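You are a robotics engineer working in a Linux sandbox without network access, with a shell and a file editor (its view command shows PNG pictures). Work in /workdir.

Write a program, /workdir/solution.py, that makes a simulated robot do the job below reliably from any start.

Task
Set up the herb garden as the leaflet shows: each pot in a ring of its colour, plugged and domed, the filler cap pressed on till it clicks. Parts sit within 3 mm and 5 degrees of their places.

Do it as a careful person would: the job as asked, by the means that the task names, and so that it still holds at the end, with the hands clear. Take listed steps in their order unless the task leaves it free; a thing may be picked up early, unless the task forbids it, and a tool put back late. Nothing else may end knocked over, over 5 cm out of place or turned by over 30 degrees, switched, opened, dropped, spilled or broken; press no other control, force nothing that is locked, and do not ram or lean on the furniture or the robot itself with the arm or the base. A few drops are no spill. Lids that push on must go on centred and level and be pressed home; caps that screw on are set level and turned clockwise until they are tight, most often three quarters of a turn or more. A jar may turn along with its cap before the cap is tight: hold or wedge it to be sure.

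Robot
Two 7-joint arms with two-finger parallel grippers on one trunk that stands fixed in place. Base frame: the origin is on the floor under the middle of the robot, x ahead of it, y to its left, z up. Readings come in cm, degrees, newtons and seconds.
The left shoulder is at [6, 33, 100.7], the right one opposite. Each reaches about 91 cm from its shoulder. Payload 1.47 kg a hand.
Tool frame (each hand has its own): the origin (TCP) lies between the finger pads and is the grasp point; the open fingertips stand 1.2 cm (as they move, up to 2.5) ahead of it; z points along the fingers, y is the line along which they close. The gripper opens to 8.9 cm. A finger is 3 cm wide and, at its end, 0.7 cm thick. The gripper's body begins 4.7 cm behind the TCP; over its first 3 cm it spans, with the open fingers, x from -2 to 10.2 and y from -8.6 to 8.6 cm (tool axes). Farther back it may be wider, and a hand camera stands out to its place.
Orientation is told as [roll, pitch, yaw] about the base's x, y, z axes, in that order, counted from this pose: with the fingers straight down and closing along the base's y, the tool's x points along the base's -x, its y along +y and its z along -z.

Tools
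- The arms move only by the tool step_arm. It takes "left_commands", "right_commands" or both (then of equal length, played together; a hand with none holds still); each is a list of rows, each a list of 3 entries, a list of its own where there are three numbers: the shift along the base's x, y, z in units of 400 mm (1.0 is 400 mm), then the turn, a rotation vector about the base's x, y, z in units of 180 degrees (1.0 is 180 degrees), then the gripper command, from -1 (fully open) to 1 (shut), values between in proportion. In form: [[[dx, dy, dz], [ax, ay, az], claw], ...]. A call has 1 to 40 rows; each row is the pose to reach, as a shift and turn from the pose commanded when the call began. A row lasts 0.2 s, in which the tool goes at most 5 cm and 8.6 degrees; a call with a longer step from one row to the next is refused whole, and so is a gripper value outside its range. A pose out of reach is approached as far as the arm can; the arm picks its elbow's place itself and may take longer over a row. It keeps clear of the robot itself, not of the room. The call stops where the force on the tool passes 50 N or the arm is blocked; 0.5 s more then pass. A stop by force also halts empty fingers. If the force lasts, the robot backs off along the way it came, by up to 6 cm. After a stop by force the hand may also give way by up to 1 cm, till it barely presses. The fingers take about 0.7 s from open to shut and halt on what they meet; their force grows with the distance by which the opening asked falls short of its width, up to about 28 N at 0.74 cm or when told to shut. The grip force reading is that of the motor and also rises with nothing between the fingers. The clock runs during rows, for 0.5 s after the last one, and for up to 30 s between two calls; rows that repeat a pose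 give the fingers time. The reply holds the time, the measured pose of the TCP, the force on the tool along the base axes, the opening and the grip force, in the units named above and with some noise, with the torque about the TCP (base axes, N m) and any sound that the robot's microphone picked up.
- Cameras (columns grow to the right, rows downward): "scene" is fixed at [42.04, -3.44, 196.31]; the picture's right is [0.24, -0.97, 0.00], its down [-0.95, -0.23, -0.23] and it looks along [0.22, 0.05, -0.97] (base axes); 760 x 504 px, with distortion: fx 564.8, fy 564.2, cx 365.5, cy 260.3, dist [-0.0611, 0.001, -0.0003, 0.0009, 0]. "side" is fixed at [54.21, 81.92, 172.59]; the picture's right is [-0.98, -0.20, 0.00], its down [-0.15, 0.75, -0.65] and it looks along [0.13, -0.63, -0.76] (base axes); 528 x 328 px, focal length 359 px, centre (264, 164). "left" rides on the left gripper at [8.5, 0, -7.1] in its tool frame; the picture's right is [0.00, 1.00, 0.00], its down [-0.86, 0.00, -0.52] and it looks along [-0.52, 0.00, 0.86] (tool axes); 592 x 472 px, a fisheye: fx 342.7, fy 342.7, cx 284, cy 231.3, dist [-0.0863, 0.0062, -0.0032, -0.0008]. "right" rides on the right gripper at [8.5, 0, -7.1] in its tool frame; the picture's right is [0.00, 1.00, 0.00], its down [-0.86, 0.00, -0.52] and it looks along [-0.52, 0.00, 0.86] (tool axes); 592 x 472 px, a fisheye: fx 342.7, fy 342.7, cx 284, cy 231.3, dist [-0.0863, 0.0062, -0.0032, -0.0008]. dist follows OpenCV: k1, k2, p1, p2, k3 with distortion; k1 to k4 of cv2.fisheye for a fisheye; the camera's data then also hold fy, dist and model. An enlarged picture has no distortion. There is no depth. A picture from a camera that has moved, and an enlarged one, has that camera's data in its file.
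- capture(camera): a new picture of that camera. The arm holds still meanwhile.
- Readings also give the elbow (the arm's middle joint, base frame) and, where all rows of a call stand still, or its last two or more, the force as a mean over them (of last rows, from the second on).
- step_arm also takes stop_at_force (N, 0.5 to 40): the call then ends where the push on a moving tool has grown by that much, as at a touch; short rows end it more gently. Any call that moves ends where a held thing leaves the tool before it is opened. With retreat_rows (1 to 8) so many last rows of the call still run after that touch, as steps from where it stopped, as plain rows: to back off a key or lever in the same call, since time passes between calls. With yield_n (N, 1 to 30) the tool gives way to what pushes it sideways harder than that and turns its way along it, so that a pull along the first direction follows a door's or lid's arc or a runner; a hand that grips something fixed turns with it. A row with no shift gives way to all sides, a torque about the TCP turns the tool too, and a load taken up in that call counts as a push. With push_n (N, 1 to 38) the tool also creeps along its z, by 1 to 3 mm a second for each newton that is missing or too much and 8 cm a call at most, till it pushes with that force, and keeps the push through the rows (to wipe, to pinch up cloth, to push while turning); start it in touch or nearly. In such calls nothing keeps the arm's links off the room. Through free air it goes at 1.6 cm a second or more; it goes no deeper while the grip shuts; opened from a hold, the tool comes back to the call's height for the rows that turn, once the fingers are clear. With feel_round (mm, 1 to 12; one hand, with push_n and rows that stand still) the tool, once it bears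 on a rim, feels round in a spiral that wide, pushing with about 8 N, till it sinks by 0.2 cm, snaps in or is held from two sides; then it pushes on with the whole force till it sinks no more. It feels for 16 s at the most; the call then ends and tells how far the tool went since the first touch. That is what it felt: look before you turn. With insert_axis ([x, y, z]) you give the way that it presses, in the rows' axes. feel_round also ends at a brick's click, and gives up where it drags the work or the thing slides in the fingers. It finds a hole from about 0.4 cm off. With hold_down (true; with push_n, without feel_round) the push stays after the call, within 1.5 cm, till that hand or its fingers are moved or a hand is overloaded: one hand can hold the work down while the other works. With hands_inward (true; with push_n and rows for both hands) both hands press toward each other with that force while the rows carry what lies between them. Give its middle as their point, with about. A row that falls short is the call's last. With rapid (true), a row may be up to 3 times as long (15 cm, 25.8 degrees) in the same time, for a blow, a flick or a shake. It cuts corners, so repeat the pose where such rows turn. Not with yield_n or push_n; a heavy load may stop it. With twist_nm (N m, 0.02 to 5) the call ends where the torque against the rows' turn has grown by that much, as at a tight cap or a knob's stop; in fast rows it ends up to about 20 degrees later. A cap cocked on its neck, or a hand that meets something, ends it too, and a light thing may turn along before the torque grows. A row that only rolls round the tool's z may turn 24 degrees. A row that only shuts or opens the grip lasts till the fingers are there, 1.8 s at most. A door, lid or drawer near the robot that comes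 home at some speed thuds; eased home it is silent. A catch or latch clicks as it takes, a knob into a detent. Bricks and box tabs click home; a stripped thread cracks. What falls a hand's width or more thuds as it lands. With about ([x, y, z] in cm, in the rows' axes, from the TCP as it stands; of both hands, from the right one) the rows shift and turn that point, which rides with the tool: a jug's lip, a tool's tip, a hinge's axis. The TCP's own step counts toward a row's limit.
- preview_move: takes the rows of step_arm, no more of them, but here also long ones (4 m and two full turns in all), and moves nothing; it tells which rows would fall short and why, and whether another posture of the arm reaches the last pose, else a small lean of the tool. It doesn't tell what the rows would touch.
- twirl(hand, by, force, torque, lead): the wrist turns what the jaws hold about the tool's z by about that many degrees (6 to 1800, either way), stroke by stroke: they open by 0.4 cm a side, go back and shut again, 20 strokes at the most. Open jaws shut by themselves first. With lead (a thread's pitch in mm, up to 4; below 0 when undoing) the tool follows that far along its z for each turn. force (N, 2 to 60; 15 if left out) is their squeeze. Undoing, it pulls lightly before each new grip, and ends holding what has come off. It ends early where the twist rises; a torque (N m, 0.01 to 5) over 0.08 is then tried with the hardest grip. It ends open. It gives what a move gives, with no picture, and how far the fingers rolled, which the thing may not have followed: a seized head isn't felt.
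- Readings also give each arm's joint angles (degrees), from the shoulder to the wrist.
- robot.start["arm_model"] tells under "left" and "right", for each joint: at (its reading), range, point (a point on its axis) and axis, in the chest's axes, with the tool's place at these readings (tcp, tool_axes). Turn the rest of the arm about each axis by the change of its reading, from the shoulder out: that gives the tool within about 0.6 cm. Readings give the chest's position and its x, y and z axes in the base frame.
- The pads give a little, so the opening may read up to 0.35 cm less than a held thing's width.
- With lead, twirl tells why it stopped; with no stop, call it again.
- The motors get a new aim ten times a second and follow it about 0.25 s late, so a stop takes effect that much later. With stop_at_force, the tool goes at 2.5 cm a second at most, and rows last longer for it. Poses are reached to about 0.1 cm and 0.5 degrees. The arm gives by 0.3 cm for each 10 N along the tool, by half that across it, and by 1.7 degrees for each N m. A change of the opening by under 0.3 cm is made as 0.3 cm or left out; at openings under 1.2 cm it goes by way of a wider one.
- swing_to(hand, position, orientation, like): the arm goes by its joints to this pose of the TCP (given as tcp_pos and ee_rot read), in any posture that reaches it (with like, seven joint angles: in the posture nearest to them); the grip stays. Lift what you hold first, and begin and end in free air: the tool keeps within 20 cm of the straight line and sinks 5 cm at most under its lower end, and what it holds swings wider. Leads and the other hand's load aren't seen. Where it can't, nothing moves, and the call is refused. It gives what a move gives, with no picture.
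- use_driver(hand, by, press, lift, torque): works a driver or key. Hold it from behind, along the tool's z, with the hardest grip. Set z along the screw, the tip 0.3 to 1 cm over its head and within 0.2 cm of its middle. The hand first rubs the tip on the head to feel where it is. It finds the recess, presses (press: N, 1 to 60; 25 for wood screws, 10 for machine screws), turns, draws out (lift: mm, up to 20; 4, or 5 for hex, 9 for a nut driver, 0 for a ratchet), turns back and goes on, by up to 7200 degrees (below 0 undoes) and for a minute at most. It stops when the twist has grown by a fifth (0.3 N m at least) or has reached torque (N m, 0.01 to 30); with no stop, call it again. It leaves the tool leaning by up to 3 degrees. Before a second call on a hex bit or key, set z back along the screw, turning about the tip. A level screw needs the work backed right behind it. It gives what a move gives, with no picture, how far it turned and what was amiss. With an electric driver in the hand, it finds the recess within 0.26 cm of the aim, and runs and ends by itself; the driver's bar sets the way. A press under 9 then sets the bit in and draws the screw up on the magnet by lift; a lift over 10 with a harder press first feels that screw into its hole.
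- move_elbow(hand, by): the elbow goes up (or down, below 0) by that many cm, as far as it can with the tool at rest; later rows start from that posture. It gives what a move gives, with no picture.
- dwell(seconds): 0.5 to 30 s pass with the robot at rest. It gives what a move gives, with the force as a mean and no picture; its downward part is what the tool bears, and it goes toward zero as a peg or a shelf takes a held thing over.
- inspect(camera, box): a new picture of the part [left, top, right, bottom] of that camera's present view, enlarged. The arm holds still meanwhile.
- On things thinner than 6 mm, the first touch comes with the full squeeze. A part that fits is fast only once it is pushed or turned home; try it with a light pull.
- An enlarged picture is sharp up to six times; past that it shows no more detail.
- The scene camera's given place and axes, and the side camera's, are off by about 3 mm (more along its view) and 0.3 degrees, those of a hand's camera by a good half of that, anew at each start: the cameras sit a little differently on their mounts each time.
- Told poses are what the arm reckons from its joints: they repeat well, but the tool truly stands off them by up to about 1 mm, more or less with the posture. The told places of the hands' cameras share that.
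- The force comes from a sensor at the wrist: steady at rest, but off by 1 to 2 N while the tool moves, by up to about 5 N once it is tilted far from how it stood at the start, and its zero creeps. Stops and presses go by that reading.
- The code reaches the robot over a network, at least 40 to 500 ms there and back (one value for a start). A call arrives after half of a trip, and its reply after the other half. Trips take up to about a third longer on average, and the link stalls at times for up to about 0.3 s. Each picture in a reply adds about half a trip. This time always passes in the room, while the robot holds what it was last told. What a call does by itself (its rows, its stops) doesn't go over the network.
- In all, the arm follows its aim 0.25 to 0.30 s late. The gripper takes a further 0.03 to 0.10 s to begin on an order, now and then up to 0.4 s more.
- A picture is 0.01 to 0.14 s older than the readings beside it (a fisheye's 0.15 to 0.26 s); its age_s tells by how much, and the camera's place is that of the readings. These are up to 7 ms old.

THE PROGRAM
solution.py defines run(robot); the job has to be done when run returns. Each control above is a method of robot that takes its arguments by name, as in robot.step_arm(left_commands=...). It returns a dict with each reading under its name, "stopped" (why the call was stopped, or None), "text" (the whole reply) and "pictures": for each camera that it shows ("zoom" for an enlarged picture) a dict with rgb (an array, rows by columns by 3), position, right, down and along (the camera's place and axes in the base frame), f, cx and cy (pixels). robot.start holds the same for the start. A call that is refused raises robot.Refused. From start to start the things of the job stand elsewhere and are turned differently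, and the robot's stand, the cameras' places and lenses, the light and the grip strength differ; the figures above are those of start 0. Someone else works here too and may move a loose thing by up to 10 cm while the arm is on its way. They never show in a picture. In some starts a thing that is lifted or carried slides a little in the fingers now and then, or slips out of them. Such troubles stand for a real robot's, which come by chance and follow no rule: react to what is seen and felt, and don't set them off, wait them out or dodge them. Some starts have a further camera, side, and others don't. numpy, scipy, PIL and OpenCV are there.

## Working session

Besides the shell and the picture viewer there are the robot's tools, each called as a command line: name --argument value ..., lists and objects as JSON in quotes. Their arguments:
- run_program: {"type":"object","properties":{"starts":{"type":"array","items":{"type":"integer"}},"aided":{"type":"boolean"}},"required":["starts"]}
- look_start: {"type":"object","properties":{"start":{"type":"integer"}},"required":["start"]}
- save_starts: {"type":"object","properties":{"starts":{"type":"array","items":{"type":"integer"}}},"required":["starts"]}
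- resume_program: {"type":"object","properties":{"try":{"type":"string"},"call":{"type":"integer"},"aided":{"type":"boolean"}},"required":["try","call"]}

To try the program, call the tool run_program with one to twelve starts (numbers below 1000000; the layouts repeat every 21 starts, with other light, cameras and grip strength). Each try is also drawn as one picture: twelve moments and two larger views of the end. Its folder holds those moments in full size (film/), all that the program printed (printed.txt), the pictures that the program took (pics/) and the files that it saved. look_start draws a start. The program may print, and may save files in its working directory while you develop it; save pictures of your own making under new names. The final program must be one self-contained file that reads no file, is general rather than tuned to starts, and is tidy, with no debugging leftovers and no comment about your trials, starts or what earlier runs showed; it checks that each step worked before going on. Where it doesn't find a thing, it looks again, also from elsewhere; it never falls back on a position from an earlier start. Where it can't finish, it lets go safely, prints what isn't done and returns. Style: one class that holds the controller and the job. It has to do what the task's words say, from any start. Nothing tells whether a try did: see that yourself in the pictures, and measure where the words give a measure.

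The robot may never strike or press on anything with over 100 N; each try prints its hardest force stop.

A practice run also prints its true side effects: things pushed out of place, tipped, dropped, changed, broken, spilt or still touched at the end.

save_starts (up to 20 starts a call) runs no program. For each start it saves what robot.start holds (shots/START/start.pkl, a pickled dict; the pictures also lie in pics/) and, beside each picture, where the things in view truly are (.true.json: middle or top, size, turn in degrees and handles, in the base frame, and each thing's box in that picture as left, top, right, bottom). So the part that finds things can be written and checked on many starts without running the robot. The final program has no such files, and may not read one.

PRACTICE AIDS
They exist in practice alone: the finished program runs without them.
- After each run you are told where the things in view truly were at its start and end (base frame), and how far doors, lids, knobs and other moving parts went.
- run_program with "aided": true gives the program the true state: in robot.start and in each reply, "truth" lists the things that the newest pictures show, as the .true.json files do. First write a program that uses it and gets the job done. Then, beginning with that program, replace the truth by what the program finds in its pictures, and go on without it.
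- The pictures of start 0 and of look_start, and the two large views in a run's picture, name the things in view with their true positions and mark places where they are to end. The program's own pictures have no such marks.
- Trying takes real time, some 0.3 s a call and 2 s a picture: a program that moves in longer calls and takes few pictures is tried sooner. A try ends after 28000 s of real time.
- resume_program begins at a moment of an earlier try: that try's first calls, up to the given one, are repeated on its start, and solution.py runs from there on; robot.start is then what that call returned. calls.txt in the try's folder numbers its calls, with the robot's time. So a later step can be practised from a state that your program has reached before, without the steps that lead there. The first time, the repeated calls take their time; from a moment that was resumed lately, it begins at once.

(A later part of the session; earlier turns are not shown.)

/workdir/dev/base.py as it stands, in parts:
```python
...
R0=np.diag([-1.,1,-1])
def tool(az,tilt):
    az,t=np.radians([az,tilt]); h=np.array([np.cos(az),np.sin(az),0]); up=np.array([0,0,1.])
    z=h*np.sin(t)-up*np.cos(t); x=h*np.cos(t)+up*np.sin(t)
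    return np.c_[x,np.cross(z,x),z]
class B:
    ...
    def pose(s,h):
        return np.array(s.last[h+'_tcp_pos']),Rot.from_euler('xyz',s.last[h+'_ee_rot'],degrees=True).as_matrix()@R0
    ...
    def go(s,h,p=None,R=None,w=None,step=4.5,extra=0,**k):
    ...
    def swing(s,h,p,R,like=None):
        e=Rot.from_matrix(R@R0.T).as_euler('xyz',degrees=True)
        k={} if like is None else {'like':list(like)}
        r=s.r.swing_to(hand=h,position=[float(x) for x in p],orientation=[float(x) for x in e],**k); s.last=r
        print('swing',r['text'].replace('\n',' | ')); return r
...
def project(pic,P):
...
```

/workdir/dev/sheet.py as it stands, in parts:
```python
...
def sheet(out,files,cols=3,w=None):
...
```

View /workdir/v/a.png

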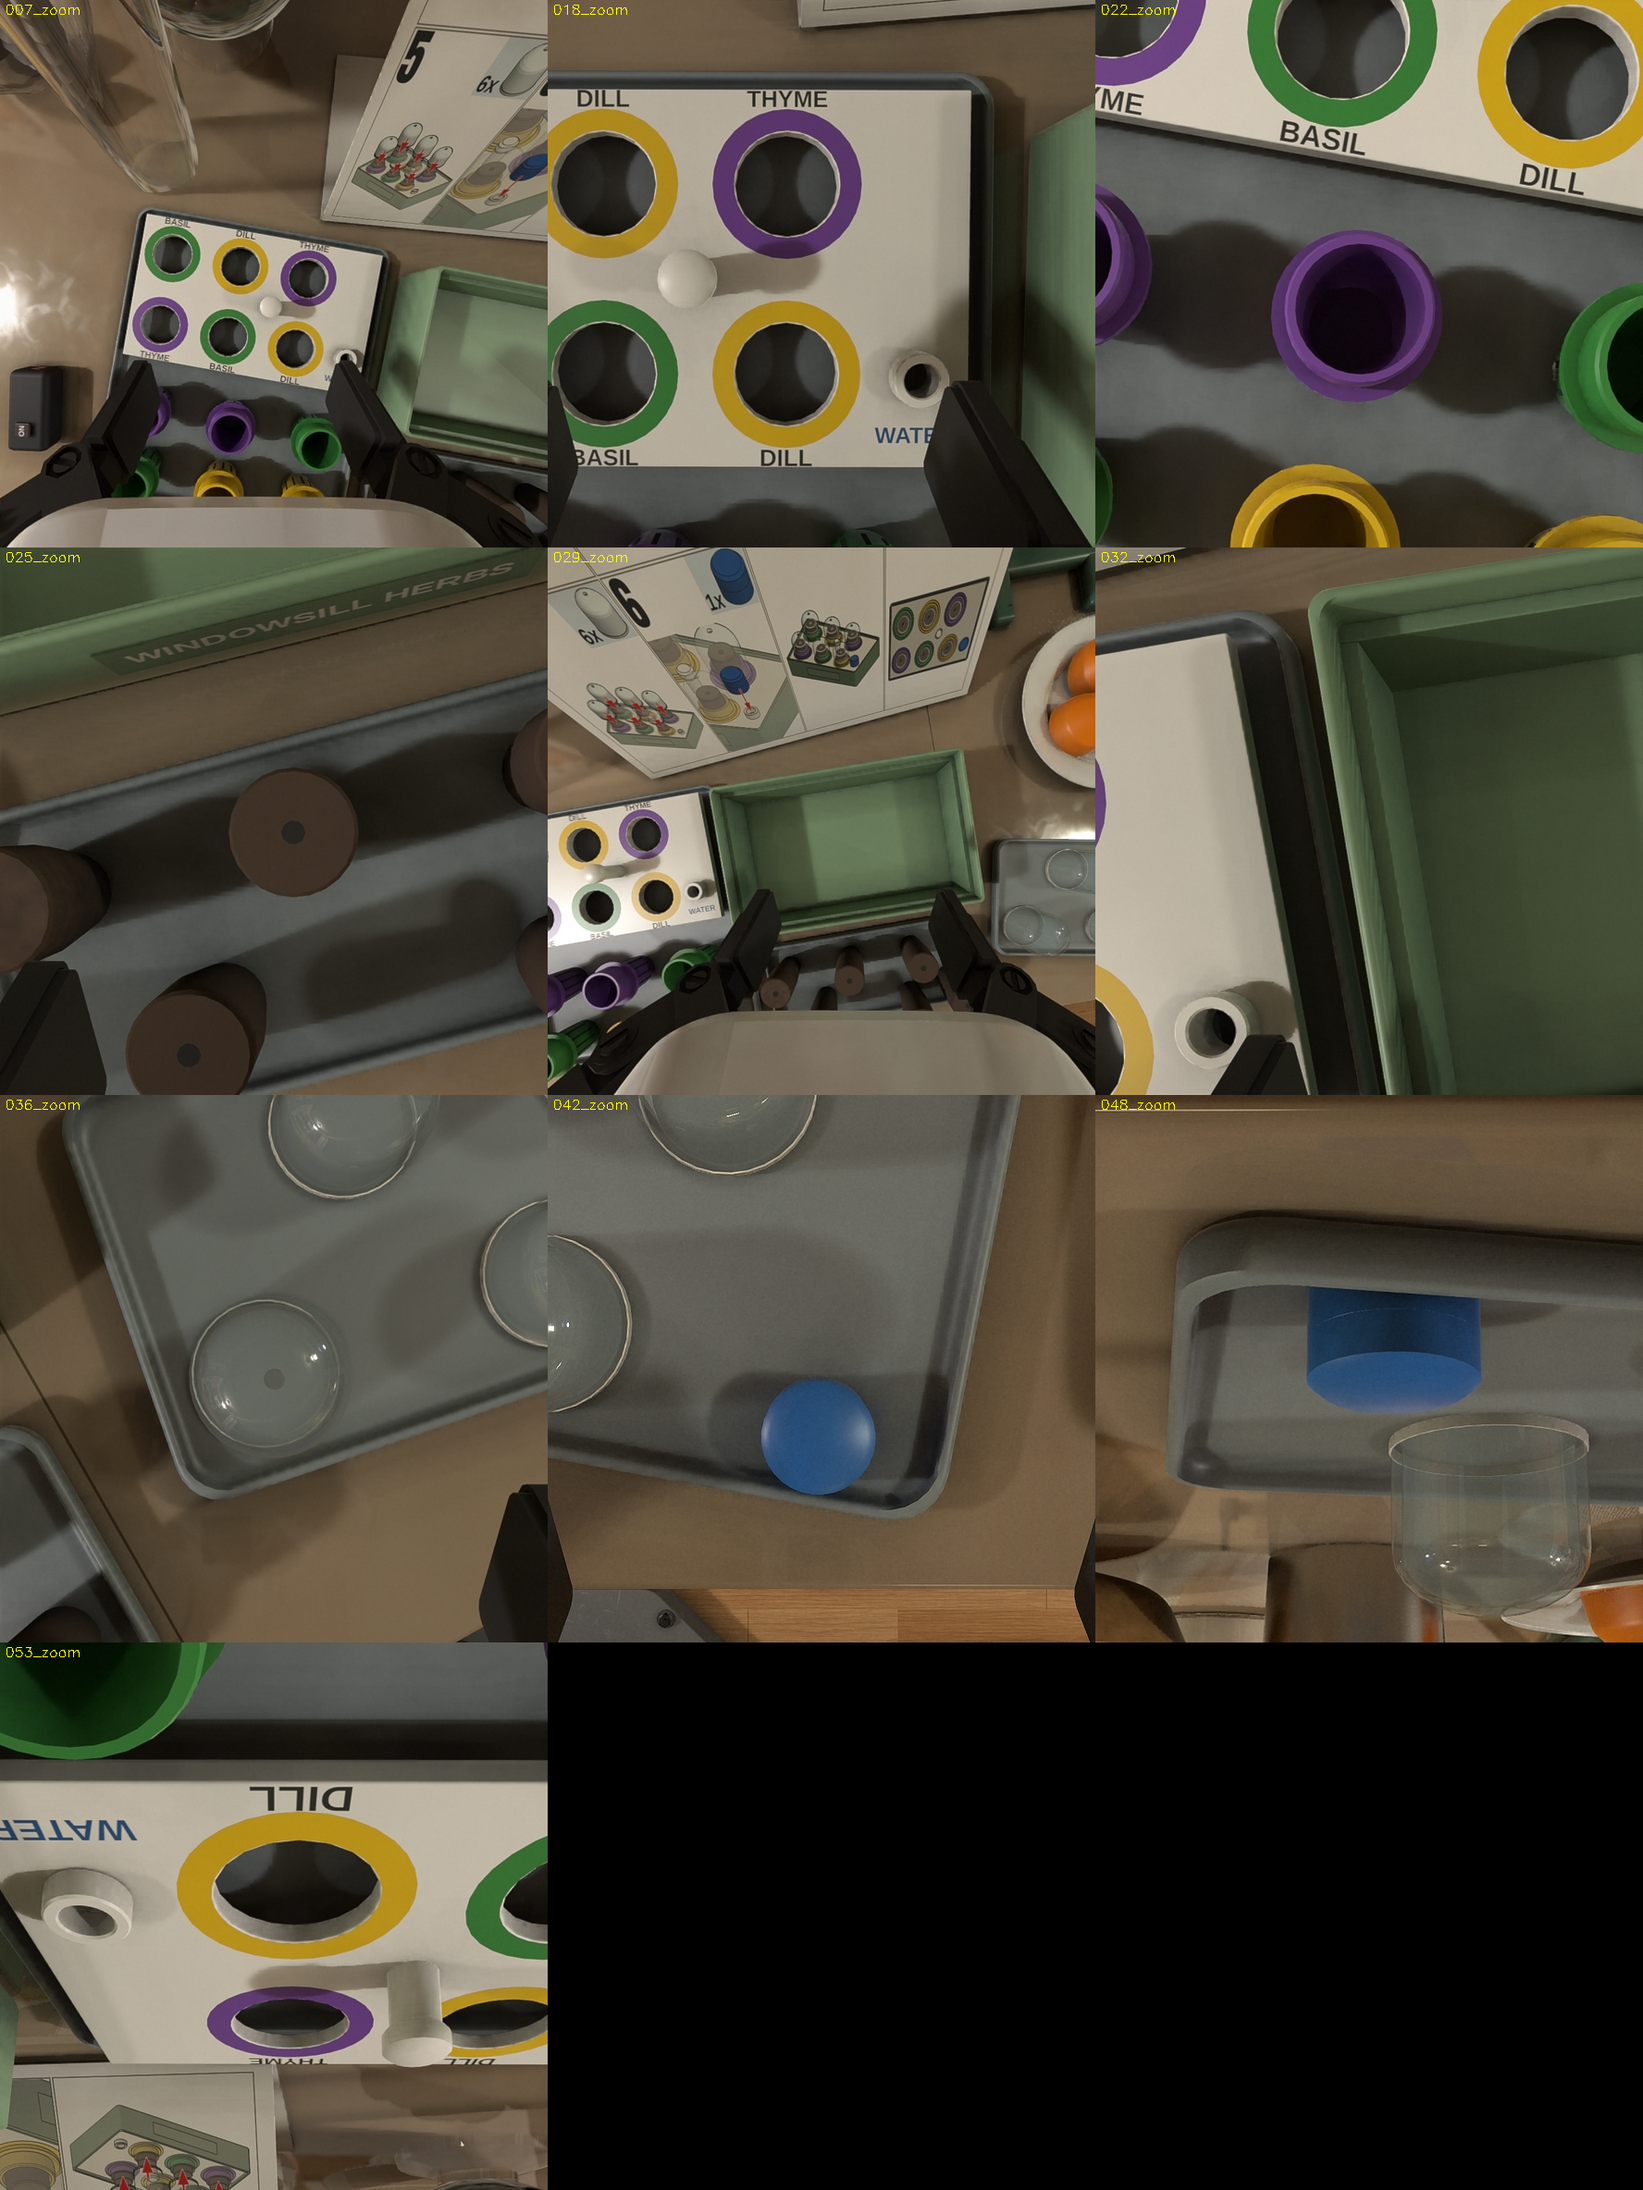

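```bash
cd /workdir; cat > dev/g2.py <<'EOF'
import pickle,sys; sys.path.insert(0,'dev')
from base import *; from sheet import sheet
log=pickle.load(open('runs/006_start2/log.pkl','rb'))
pics=[list(r['pictures'].values())[0] for _,r in log]
def rect(pic,o,ex,ey,xr,yr,s=30,gain=1.6):
    X,Y=np.meshgrid(np.arange(xr[0],xr[1],1/s),np.arange(yr[0],yr[1],1/s))
    uv=project(pic,np.array(o)+X[...,None]*np.array(ex)+Y[...,None]*np.array(ey)).astype(np.float32)
    im=cv2.remap(pic['rgb'],uv[...,0],uv[...,1],cv2.INTER_LINEAR)[...,::-1]
    im=(255*(im/255.)**(1/gain)).astype(np.uint8).copy()
    for x in range(int(np.ceil(xr[0])),int(xr[1])+1):
        for y in range(int(np.ceil(yr[0])),int(yr[1])+1):
            cv2.circle(im,(int((x-xr[0])*s),int((y-yr[0])*s)),2 if x==0 or y==0 else 1,(0,0,255) if x==0 or y==0 else (255,0,0),-1)
    return im
if __name__=='__main__':
    for i,p in enumerate(pics): print(i,p['position'],p['rgb'].shape,p['f'],'dist' in p)
    ims=[rect(pics[1],[78.2,48,78.2],[0,-1,0],[-1,0,0],(-14,14),(-9,9),30,1.1),
         rect(pics[7],[78.2,48,78.2],[0,-1,0],[-1,0,0],(-14,14),(-9,9),30,1.1),
         rect(pics[-1],[78.2,46.5,78.2],[0,-1,0],[0,0,-1],(-4,4),(-4,2),90,1.1),
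         rect(pics[-1],[74.45,37.3,78.2],[0,-1,0],[0,0,-1],(-4,4),(-3,3),90,1.1)]
    sheet('v/a.png',ims,2)
    print([t for t in log[-1][1]['truth']][:3] if isinstance(log[-1][1]['truth'],list) else log[-1][1]['truth'])
    print([t['name'] for t in log[-3][1]['truth']])
EOF
python3 dev/g2.py
```

```text
0 [ 58.87  40.02 113.27] (472, 592, 3) 342.7 True
1 [ 76.69  48.64 102.37] (472, 592, 3) 342.7 True
2 [ 76.68  48.64 102.36] (592, 592, 3) 240.4 False
3 [ 75.8   52.98 105.52] (472, 592, 3) 342.7 True
4 [ 76.59  43.67 105.51] (472, 592, 3) 342.7 True
5 [ 69.09  47.96 102.98] (472, 592, 3) 342.7 True
6 [77.85 43.97 97.32] (472, 592, 3) 342.7 True
7 [77.85 43.97 97.32] (592, 592, 3) 504.6 False
8 [61.73 48.8  98.33] (472, 592, 3) 342.7 True
9 [61.75 48.84 98.33] (592, 592, 3) 670.3 False
10 [61.62 19.01 98.31] (472, 592, 3) 342.7 True
11 [61.63 19.04 98.31] (592, 592, 3) 720.5 False
12 [ 75.8   17.45 102.22] (472, 592, 3) 342.7 True
13 [ 75.76  17.43 102.29] (592, 592, 3) 214.0 False
14 [75.86 27.12 96.47] (472, 592, 3) 342.7 True
15 [75.86 27.12 96.47] (592, 592, 3) 648.6 False
16 [ 63.38  -1.67 100.28] (472, 592, 3) 342.7 True
17 [ 63.38  -1.67 100.29] (592, 592, 3) 728.0 False
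18 [ 57.92 -31.83  96.3 ] (472, 592, 3) 342.7 True
19 [ 57.91 -31.83  96.29] (592, 592, 3) 728.5 False
20 [ 35.08 -31.98  84.96] (472, 592, 3) 342.7 True
21 [ 35.09 -31.99  84.98] (592, 592, 3) 1286.5 False
22 [58.97 42.04 88.93] (472, 592, 3) 342.7 True
23 [58.96 42.04 88.93] (592, 592, 3) 737.3 False
[{'name': 'herb garden tank', 'centre': [76.4, 18.2, 78.7], 'size': [27.0, 16.5, 5.5], 'yaw': -91.0, 'tilt': 0, 'foot_top_z': [76.0, 81.5]}, {'name': 'pot deck', 'centre': [78.2, 48.0, 79.3], 'size': [26.0, 15.5, 3.4], 'yaw': -90.0, 'tilt': 0, 'foot_top_z': [77.6, 81.0]}, {'name': 'green net pot', 'centre': [58.0, 57.0, 78.5], 'size': [5.2, 5.2, 4.3], 'yaw': -90.0, 'tilt': 0, 'foot_top_z': [76.4, 80.7]}]
['herb garden tank', 'pot deck', 'green net pot', 'peat plug', 'grow dome', 'yellow net pot', 'peat plug', 'grow dome', 'purple net pot', 'peat plug', 'grow dome', 'purple net pot', 'peat plug', 'grow dome', 'green net pot', 'peat plug']
```

View /workdir/v/a.png

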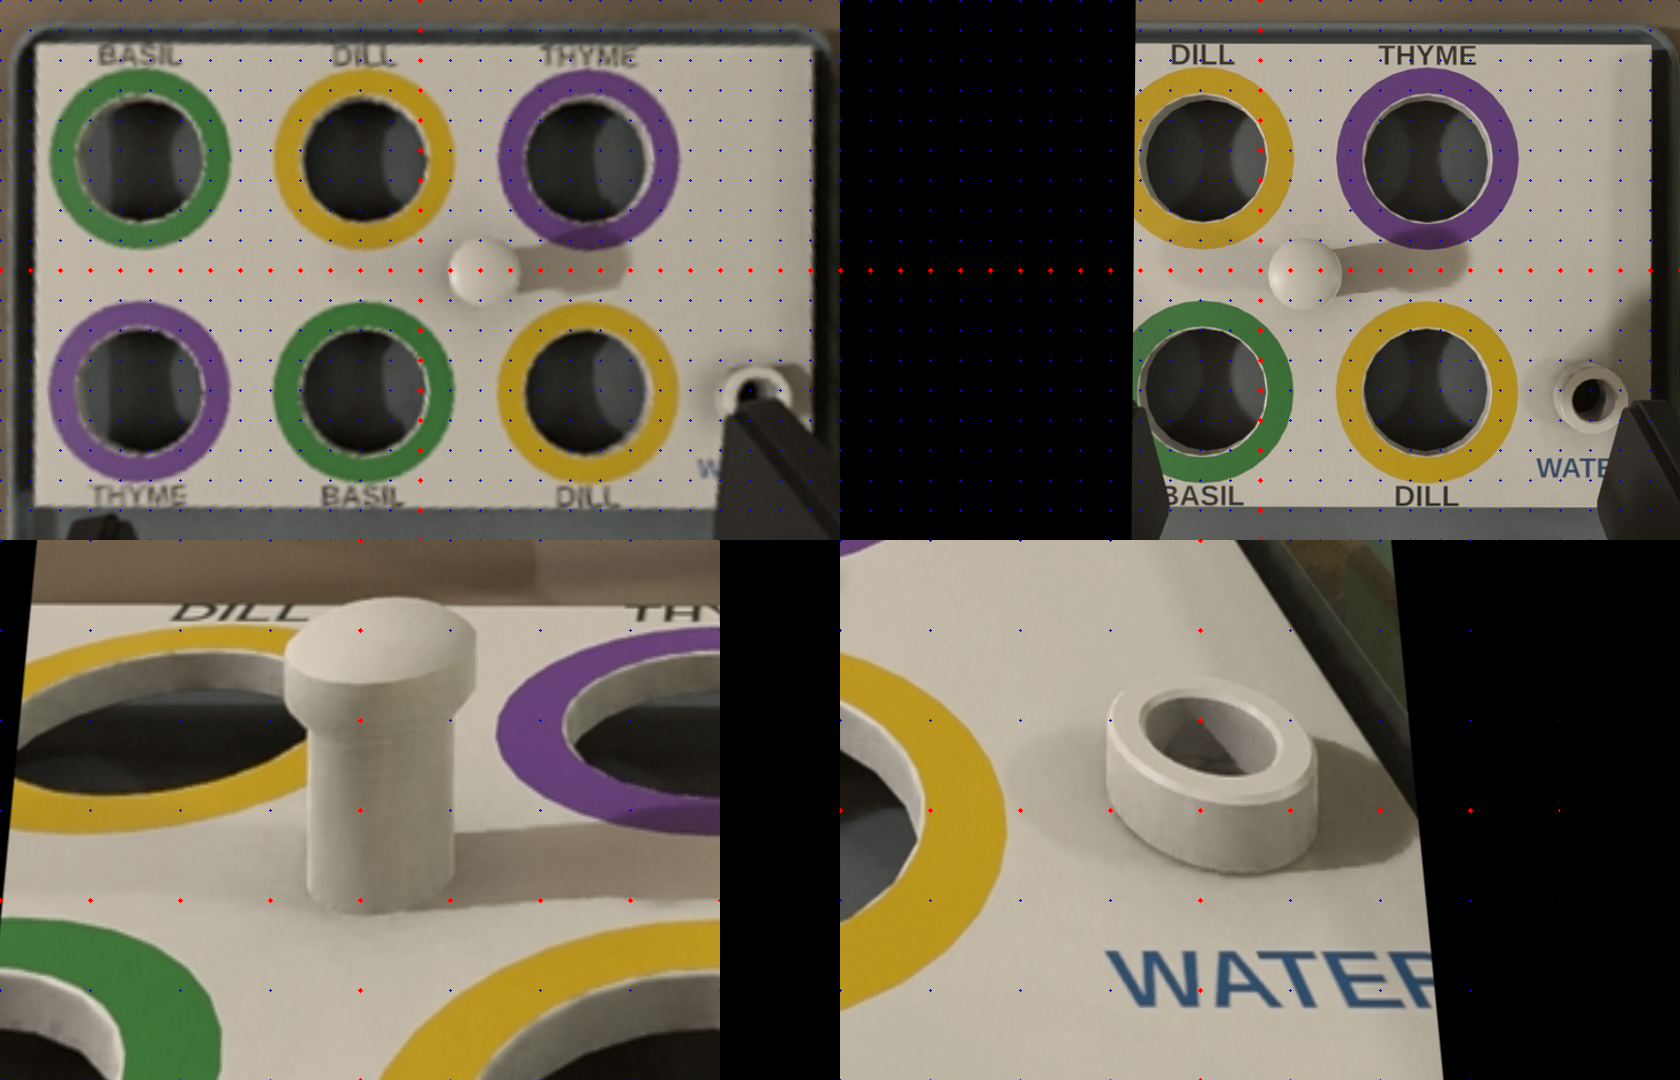

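```bash
cd /workdir; cat dev/base.py - > solution.py <<'EOF'
import pickle,builtins
def run(robot):
    b=B(robot); log=[]; out=builtins.print
    globals()['print']=lambda *a:None
    truth=robot.start['truth']
    def keep(tag,r,cam):
        p=list(r['pictures'].values())[0]
        log.append(dict(tag=tag,cam=cam,pic=p,state={k:v for k,v in b.last.items() if k not in('pictures','arm_model','truth')},truth=r.get('truth'))); return p
    def cam_now(h):
        p=dict(robot.start['pictures'][h]); s=robot.start
        Ra=Rot.from_euler('xyz',s[h+'_ee_rot'],degrees=True).as_matrix()@R0; pa=np.array(s[h+'_tcp_pos'])
        pb,Rb=b.pose(h); M=Rb@Ra.T
        p['position']=pb+M@(p['position']-pa)
        for k in('right','down','along'): p[k]=M@p[k]
        return p
    def zoom(tag,cam,P):
        p=robot.start['pictures']['scene'] if cam=='scene' else cam_now(cam)
        uv=project(p,np.array(P,float)); H,W=p['rgb'].shape[:2]
        lo=np.maximum(uv.min(0),0); hi=np.minimum(uv.max(0),[W,H])
        if (hi-lo).min()<20: return
        keep(tag,robot.inspect(camera=cam,box=[int(lo[0]),int(lo[1]),int(hi[0]),int(hi[1])]),cam)
    def sq(c,h): return [[c[0]+i*h,c[1]+j*h,c[2]] for i in(-1,1) for j in(-1,1)]
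    def radial(h,c): return np.degrees(np.arctan2(c[1]-(33 if h=='left' else -33),c[0]-6))
    def like(h,c): return [radial(h,c)*(-1 if h=='left' else 1),20,0,110,0,30,0]
    def over(h,c,dz,tilt=30,back=1.5):
        az=radial(h,c); R=tool(az,tilt); p=np.array(c,float)+[0,0,dz]-back*np.array([np.cos(np.radians(az)),np.sin(np.radians(az)),0])
        b.go(h,p,R,extra=2); out(np.round(p,1),tilt,np.round(b.pose(h)[0]-p,2),b.last[h+'_joint angles'],b.last['stopped'])
    def fingers(h):
        p,R=b.pose(h); zoom('fingers',h,[p+R@[x,y,z] for x in(-2,2) for y in(-5.5,5.5) for z in(-2,2)])
    for h,s in(('left',1),('right',-1)):
        c=[34,62*s,108]; b.swing(h,c,tool(radial(h,c),30),like=like(h,c)); b.go(h,extra=1); fingers(h)
    keep('scene',robot.capture(camera='scene'),'scene')
    for y in(-36,-12,12,36,60):
        zoom('tile','scene',[[x,y+j*14,78] for x in(48,92) for j in(-1,1)])
    T=lambda n:[np.array([t['centre'][0],t['centre'][1],t['foot_top_z'][1]]) for t in truth if n in t['name']]
    deck=T('deck')[0]; tank=T('tank')[0]
    b.go('left',[55,45,104],tool(15,30))
    over('left',deck,10,40,3); fingers('left'); keep('deck',robot.capture(camera='left'),'left'); zoom('deck','left',[deck+[i*8,j*13,-3] for i in(-1,1) for j in(-1,1)])
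    over('left',tank,12,40,3); keep('tank',robot.capture(camera='left'),'left'); zoom('tank','left',[tank+[i*9,j*14.5,0] for i in(-1,1) for j in(-1,1)])
    for n in('purple','yellow','green'):
        c=T(n)[0]; over('left',c,7.5); zoom('pot','left',sq(c,7))
    for c in T('plug')[:2]:
        over('left',c,7.5); zoom('plug','left',sq(c,7))
    c=T('dome')[0]; over('left',c,7.5,35); zoom('dome','left',sq(c,7))
    b.go('left',[55,45,104],tool(15,30))
    b.go('right',[50,-33,104],tool(0,30))
    c=T('dome')[3]; over('right',c,7.5); zoom('dome','right',sq(c,7))
    c=np.array([tank[0]-17.5,tank[1]-49,78.5]); over('right',c,10); zoom('cap','right',sq(c,9)); keep('cap',robot.capture(camera='right'),'right')
    pickle.dump(dict(log=log,truth=truth),open('log.pkl','wb'))
EOF
```

```text
(no output)
```

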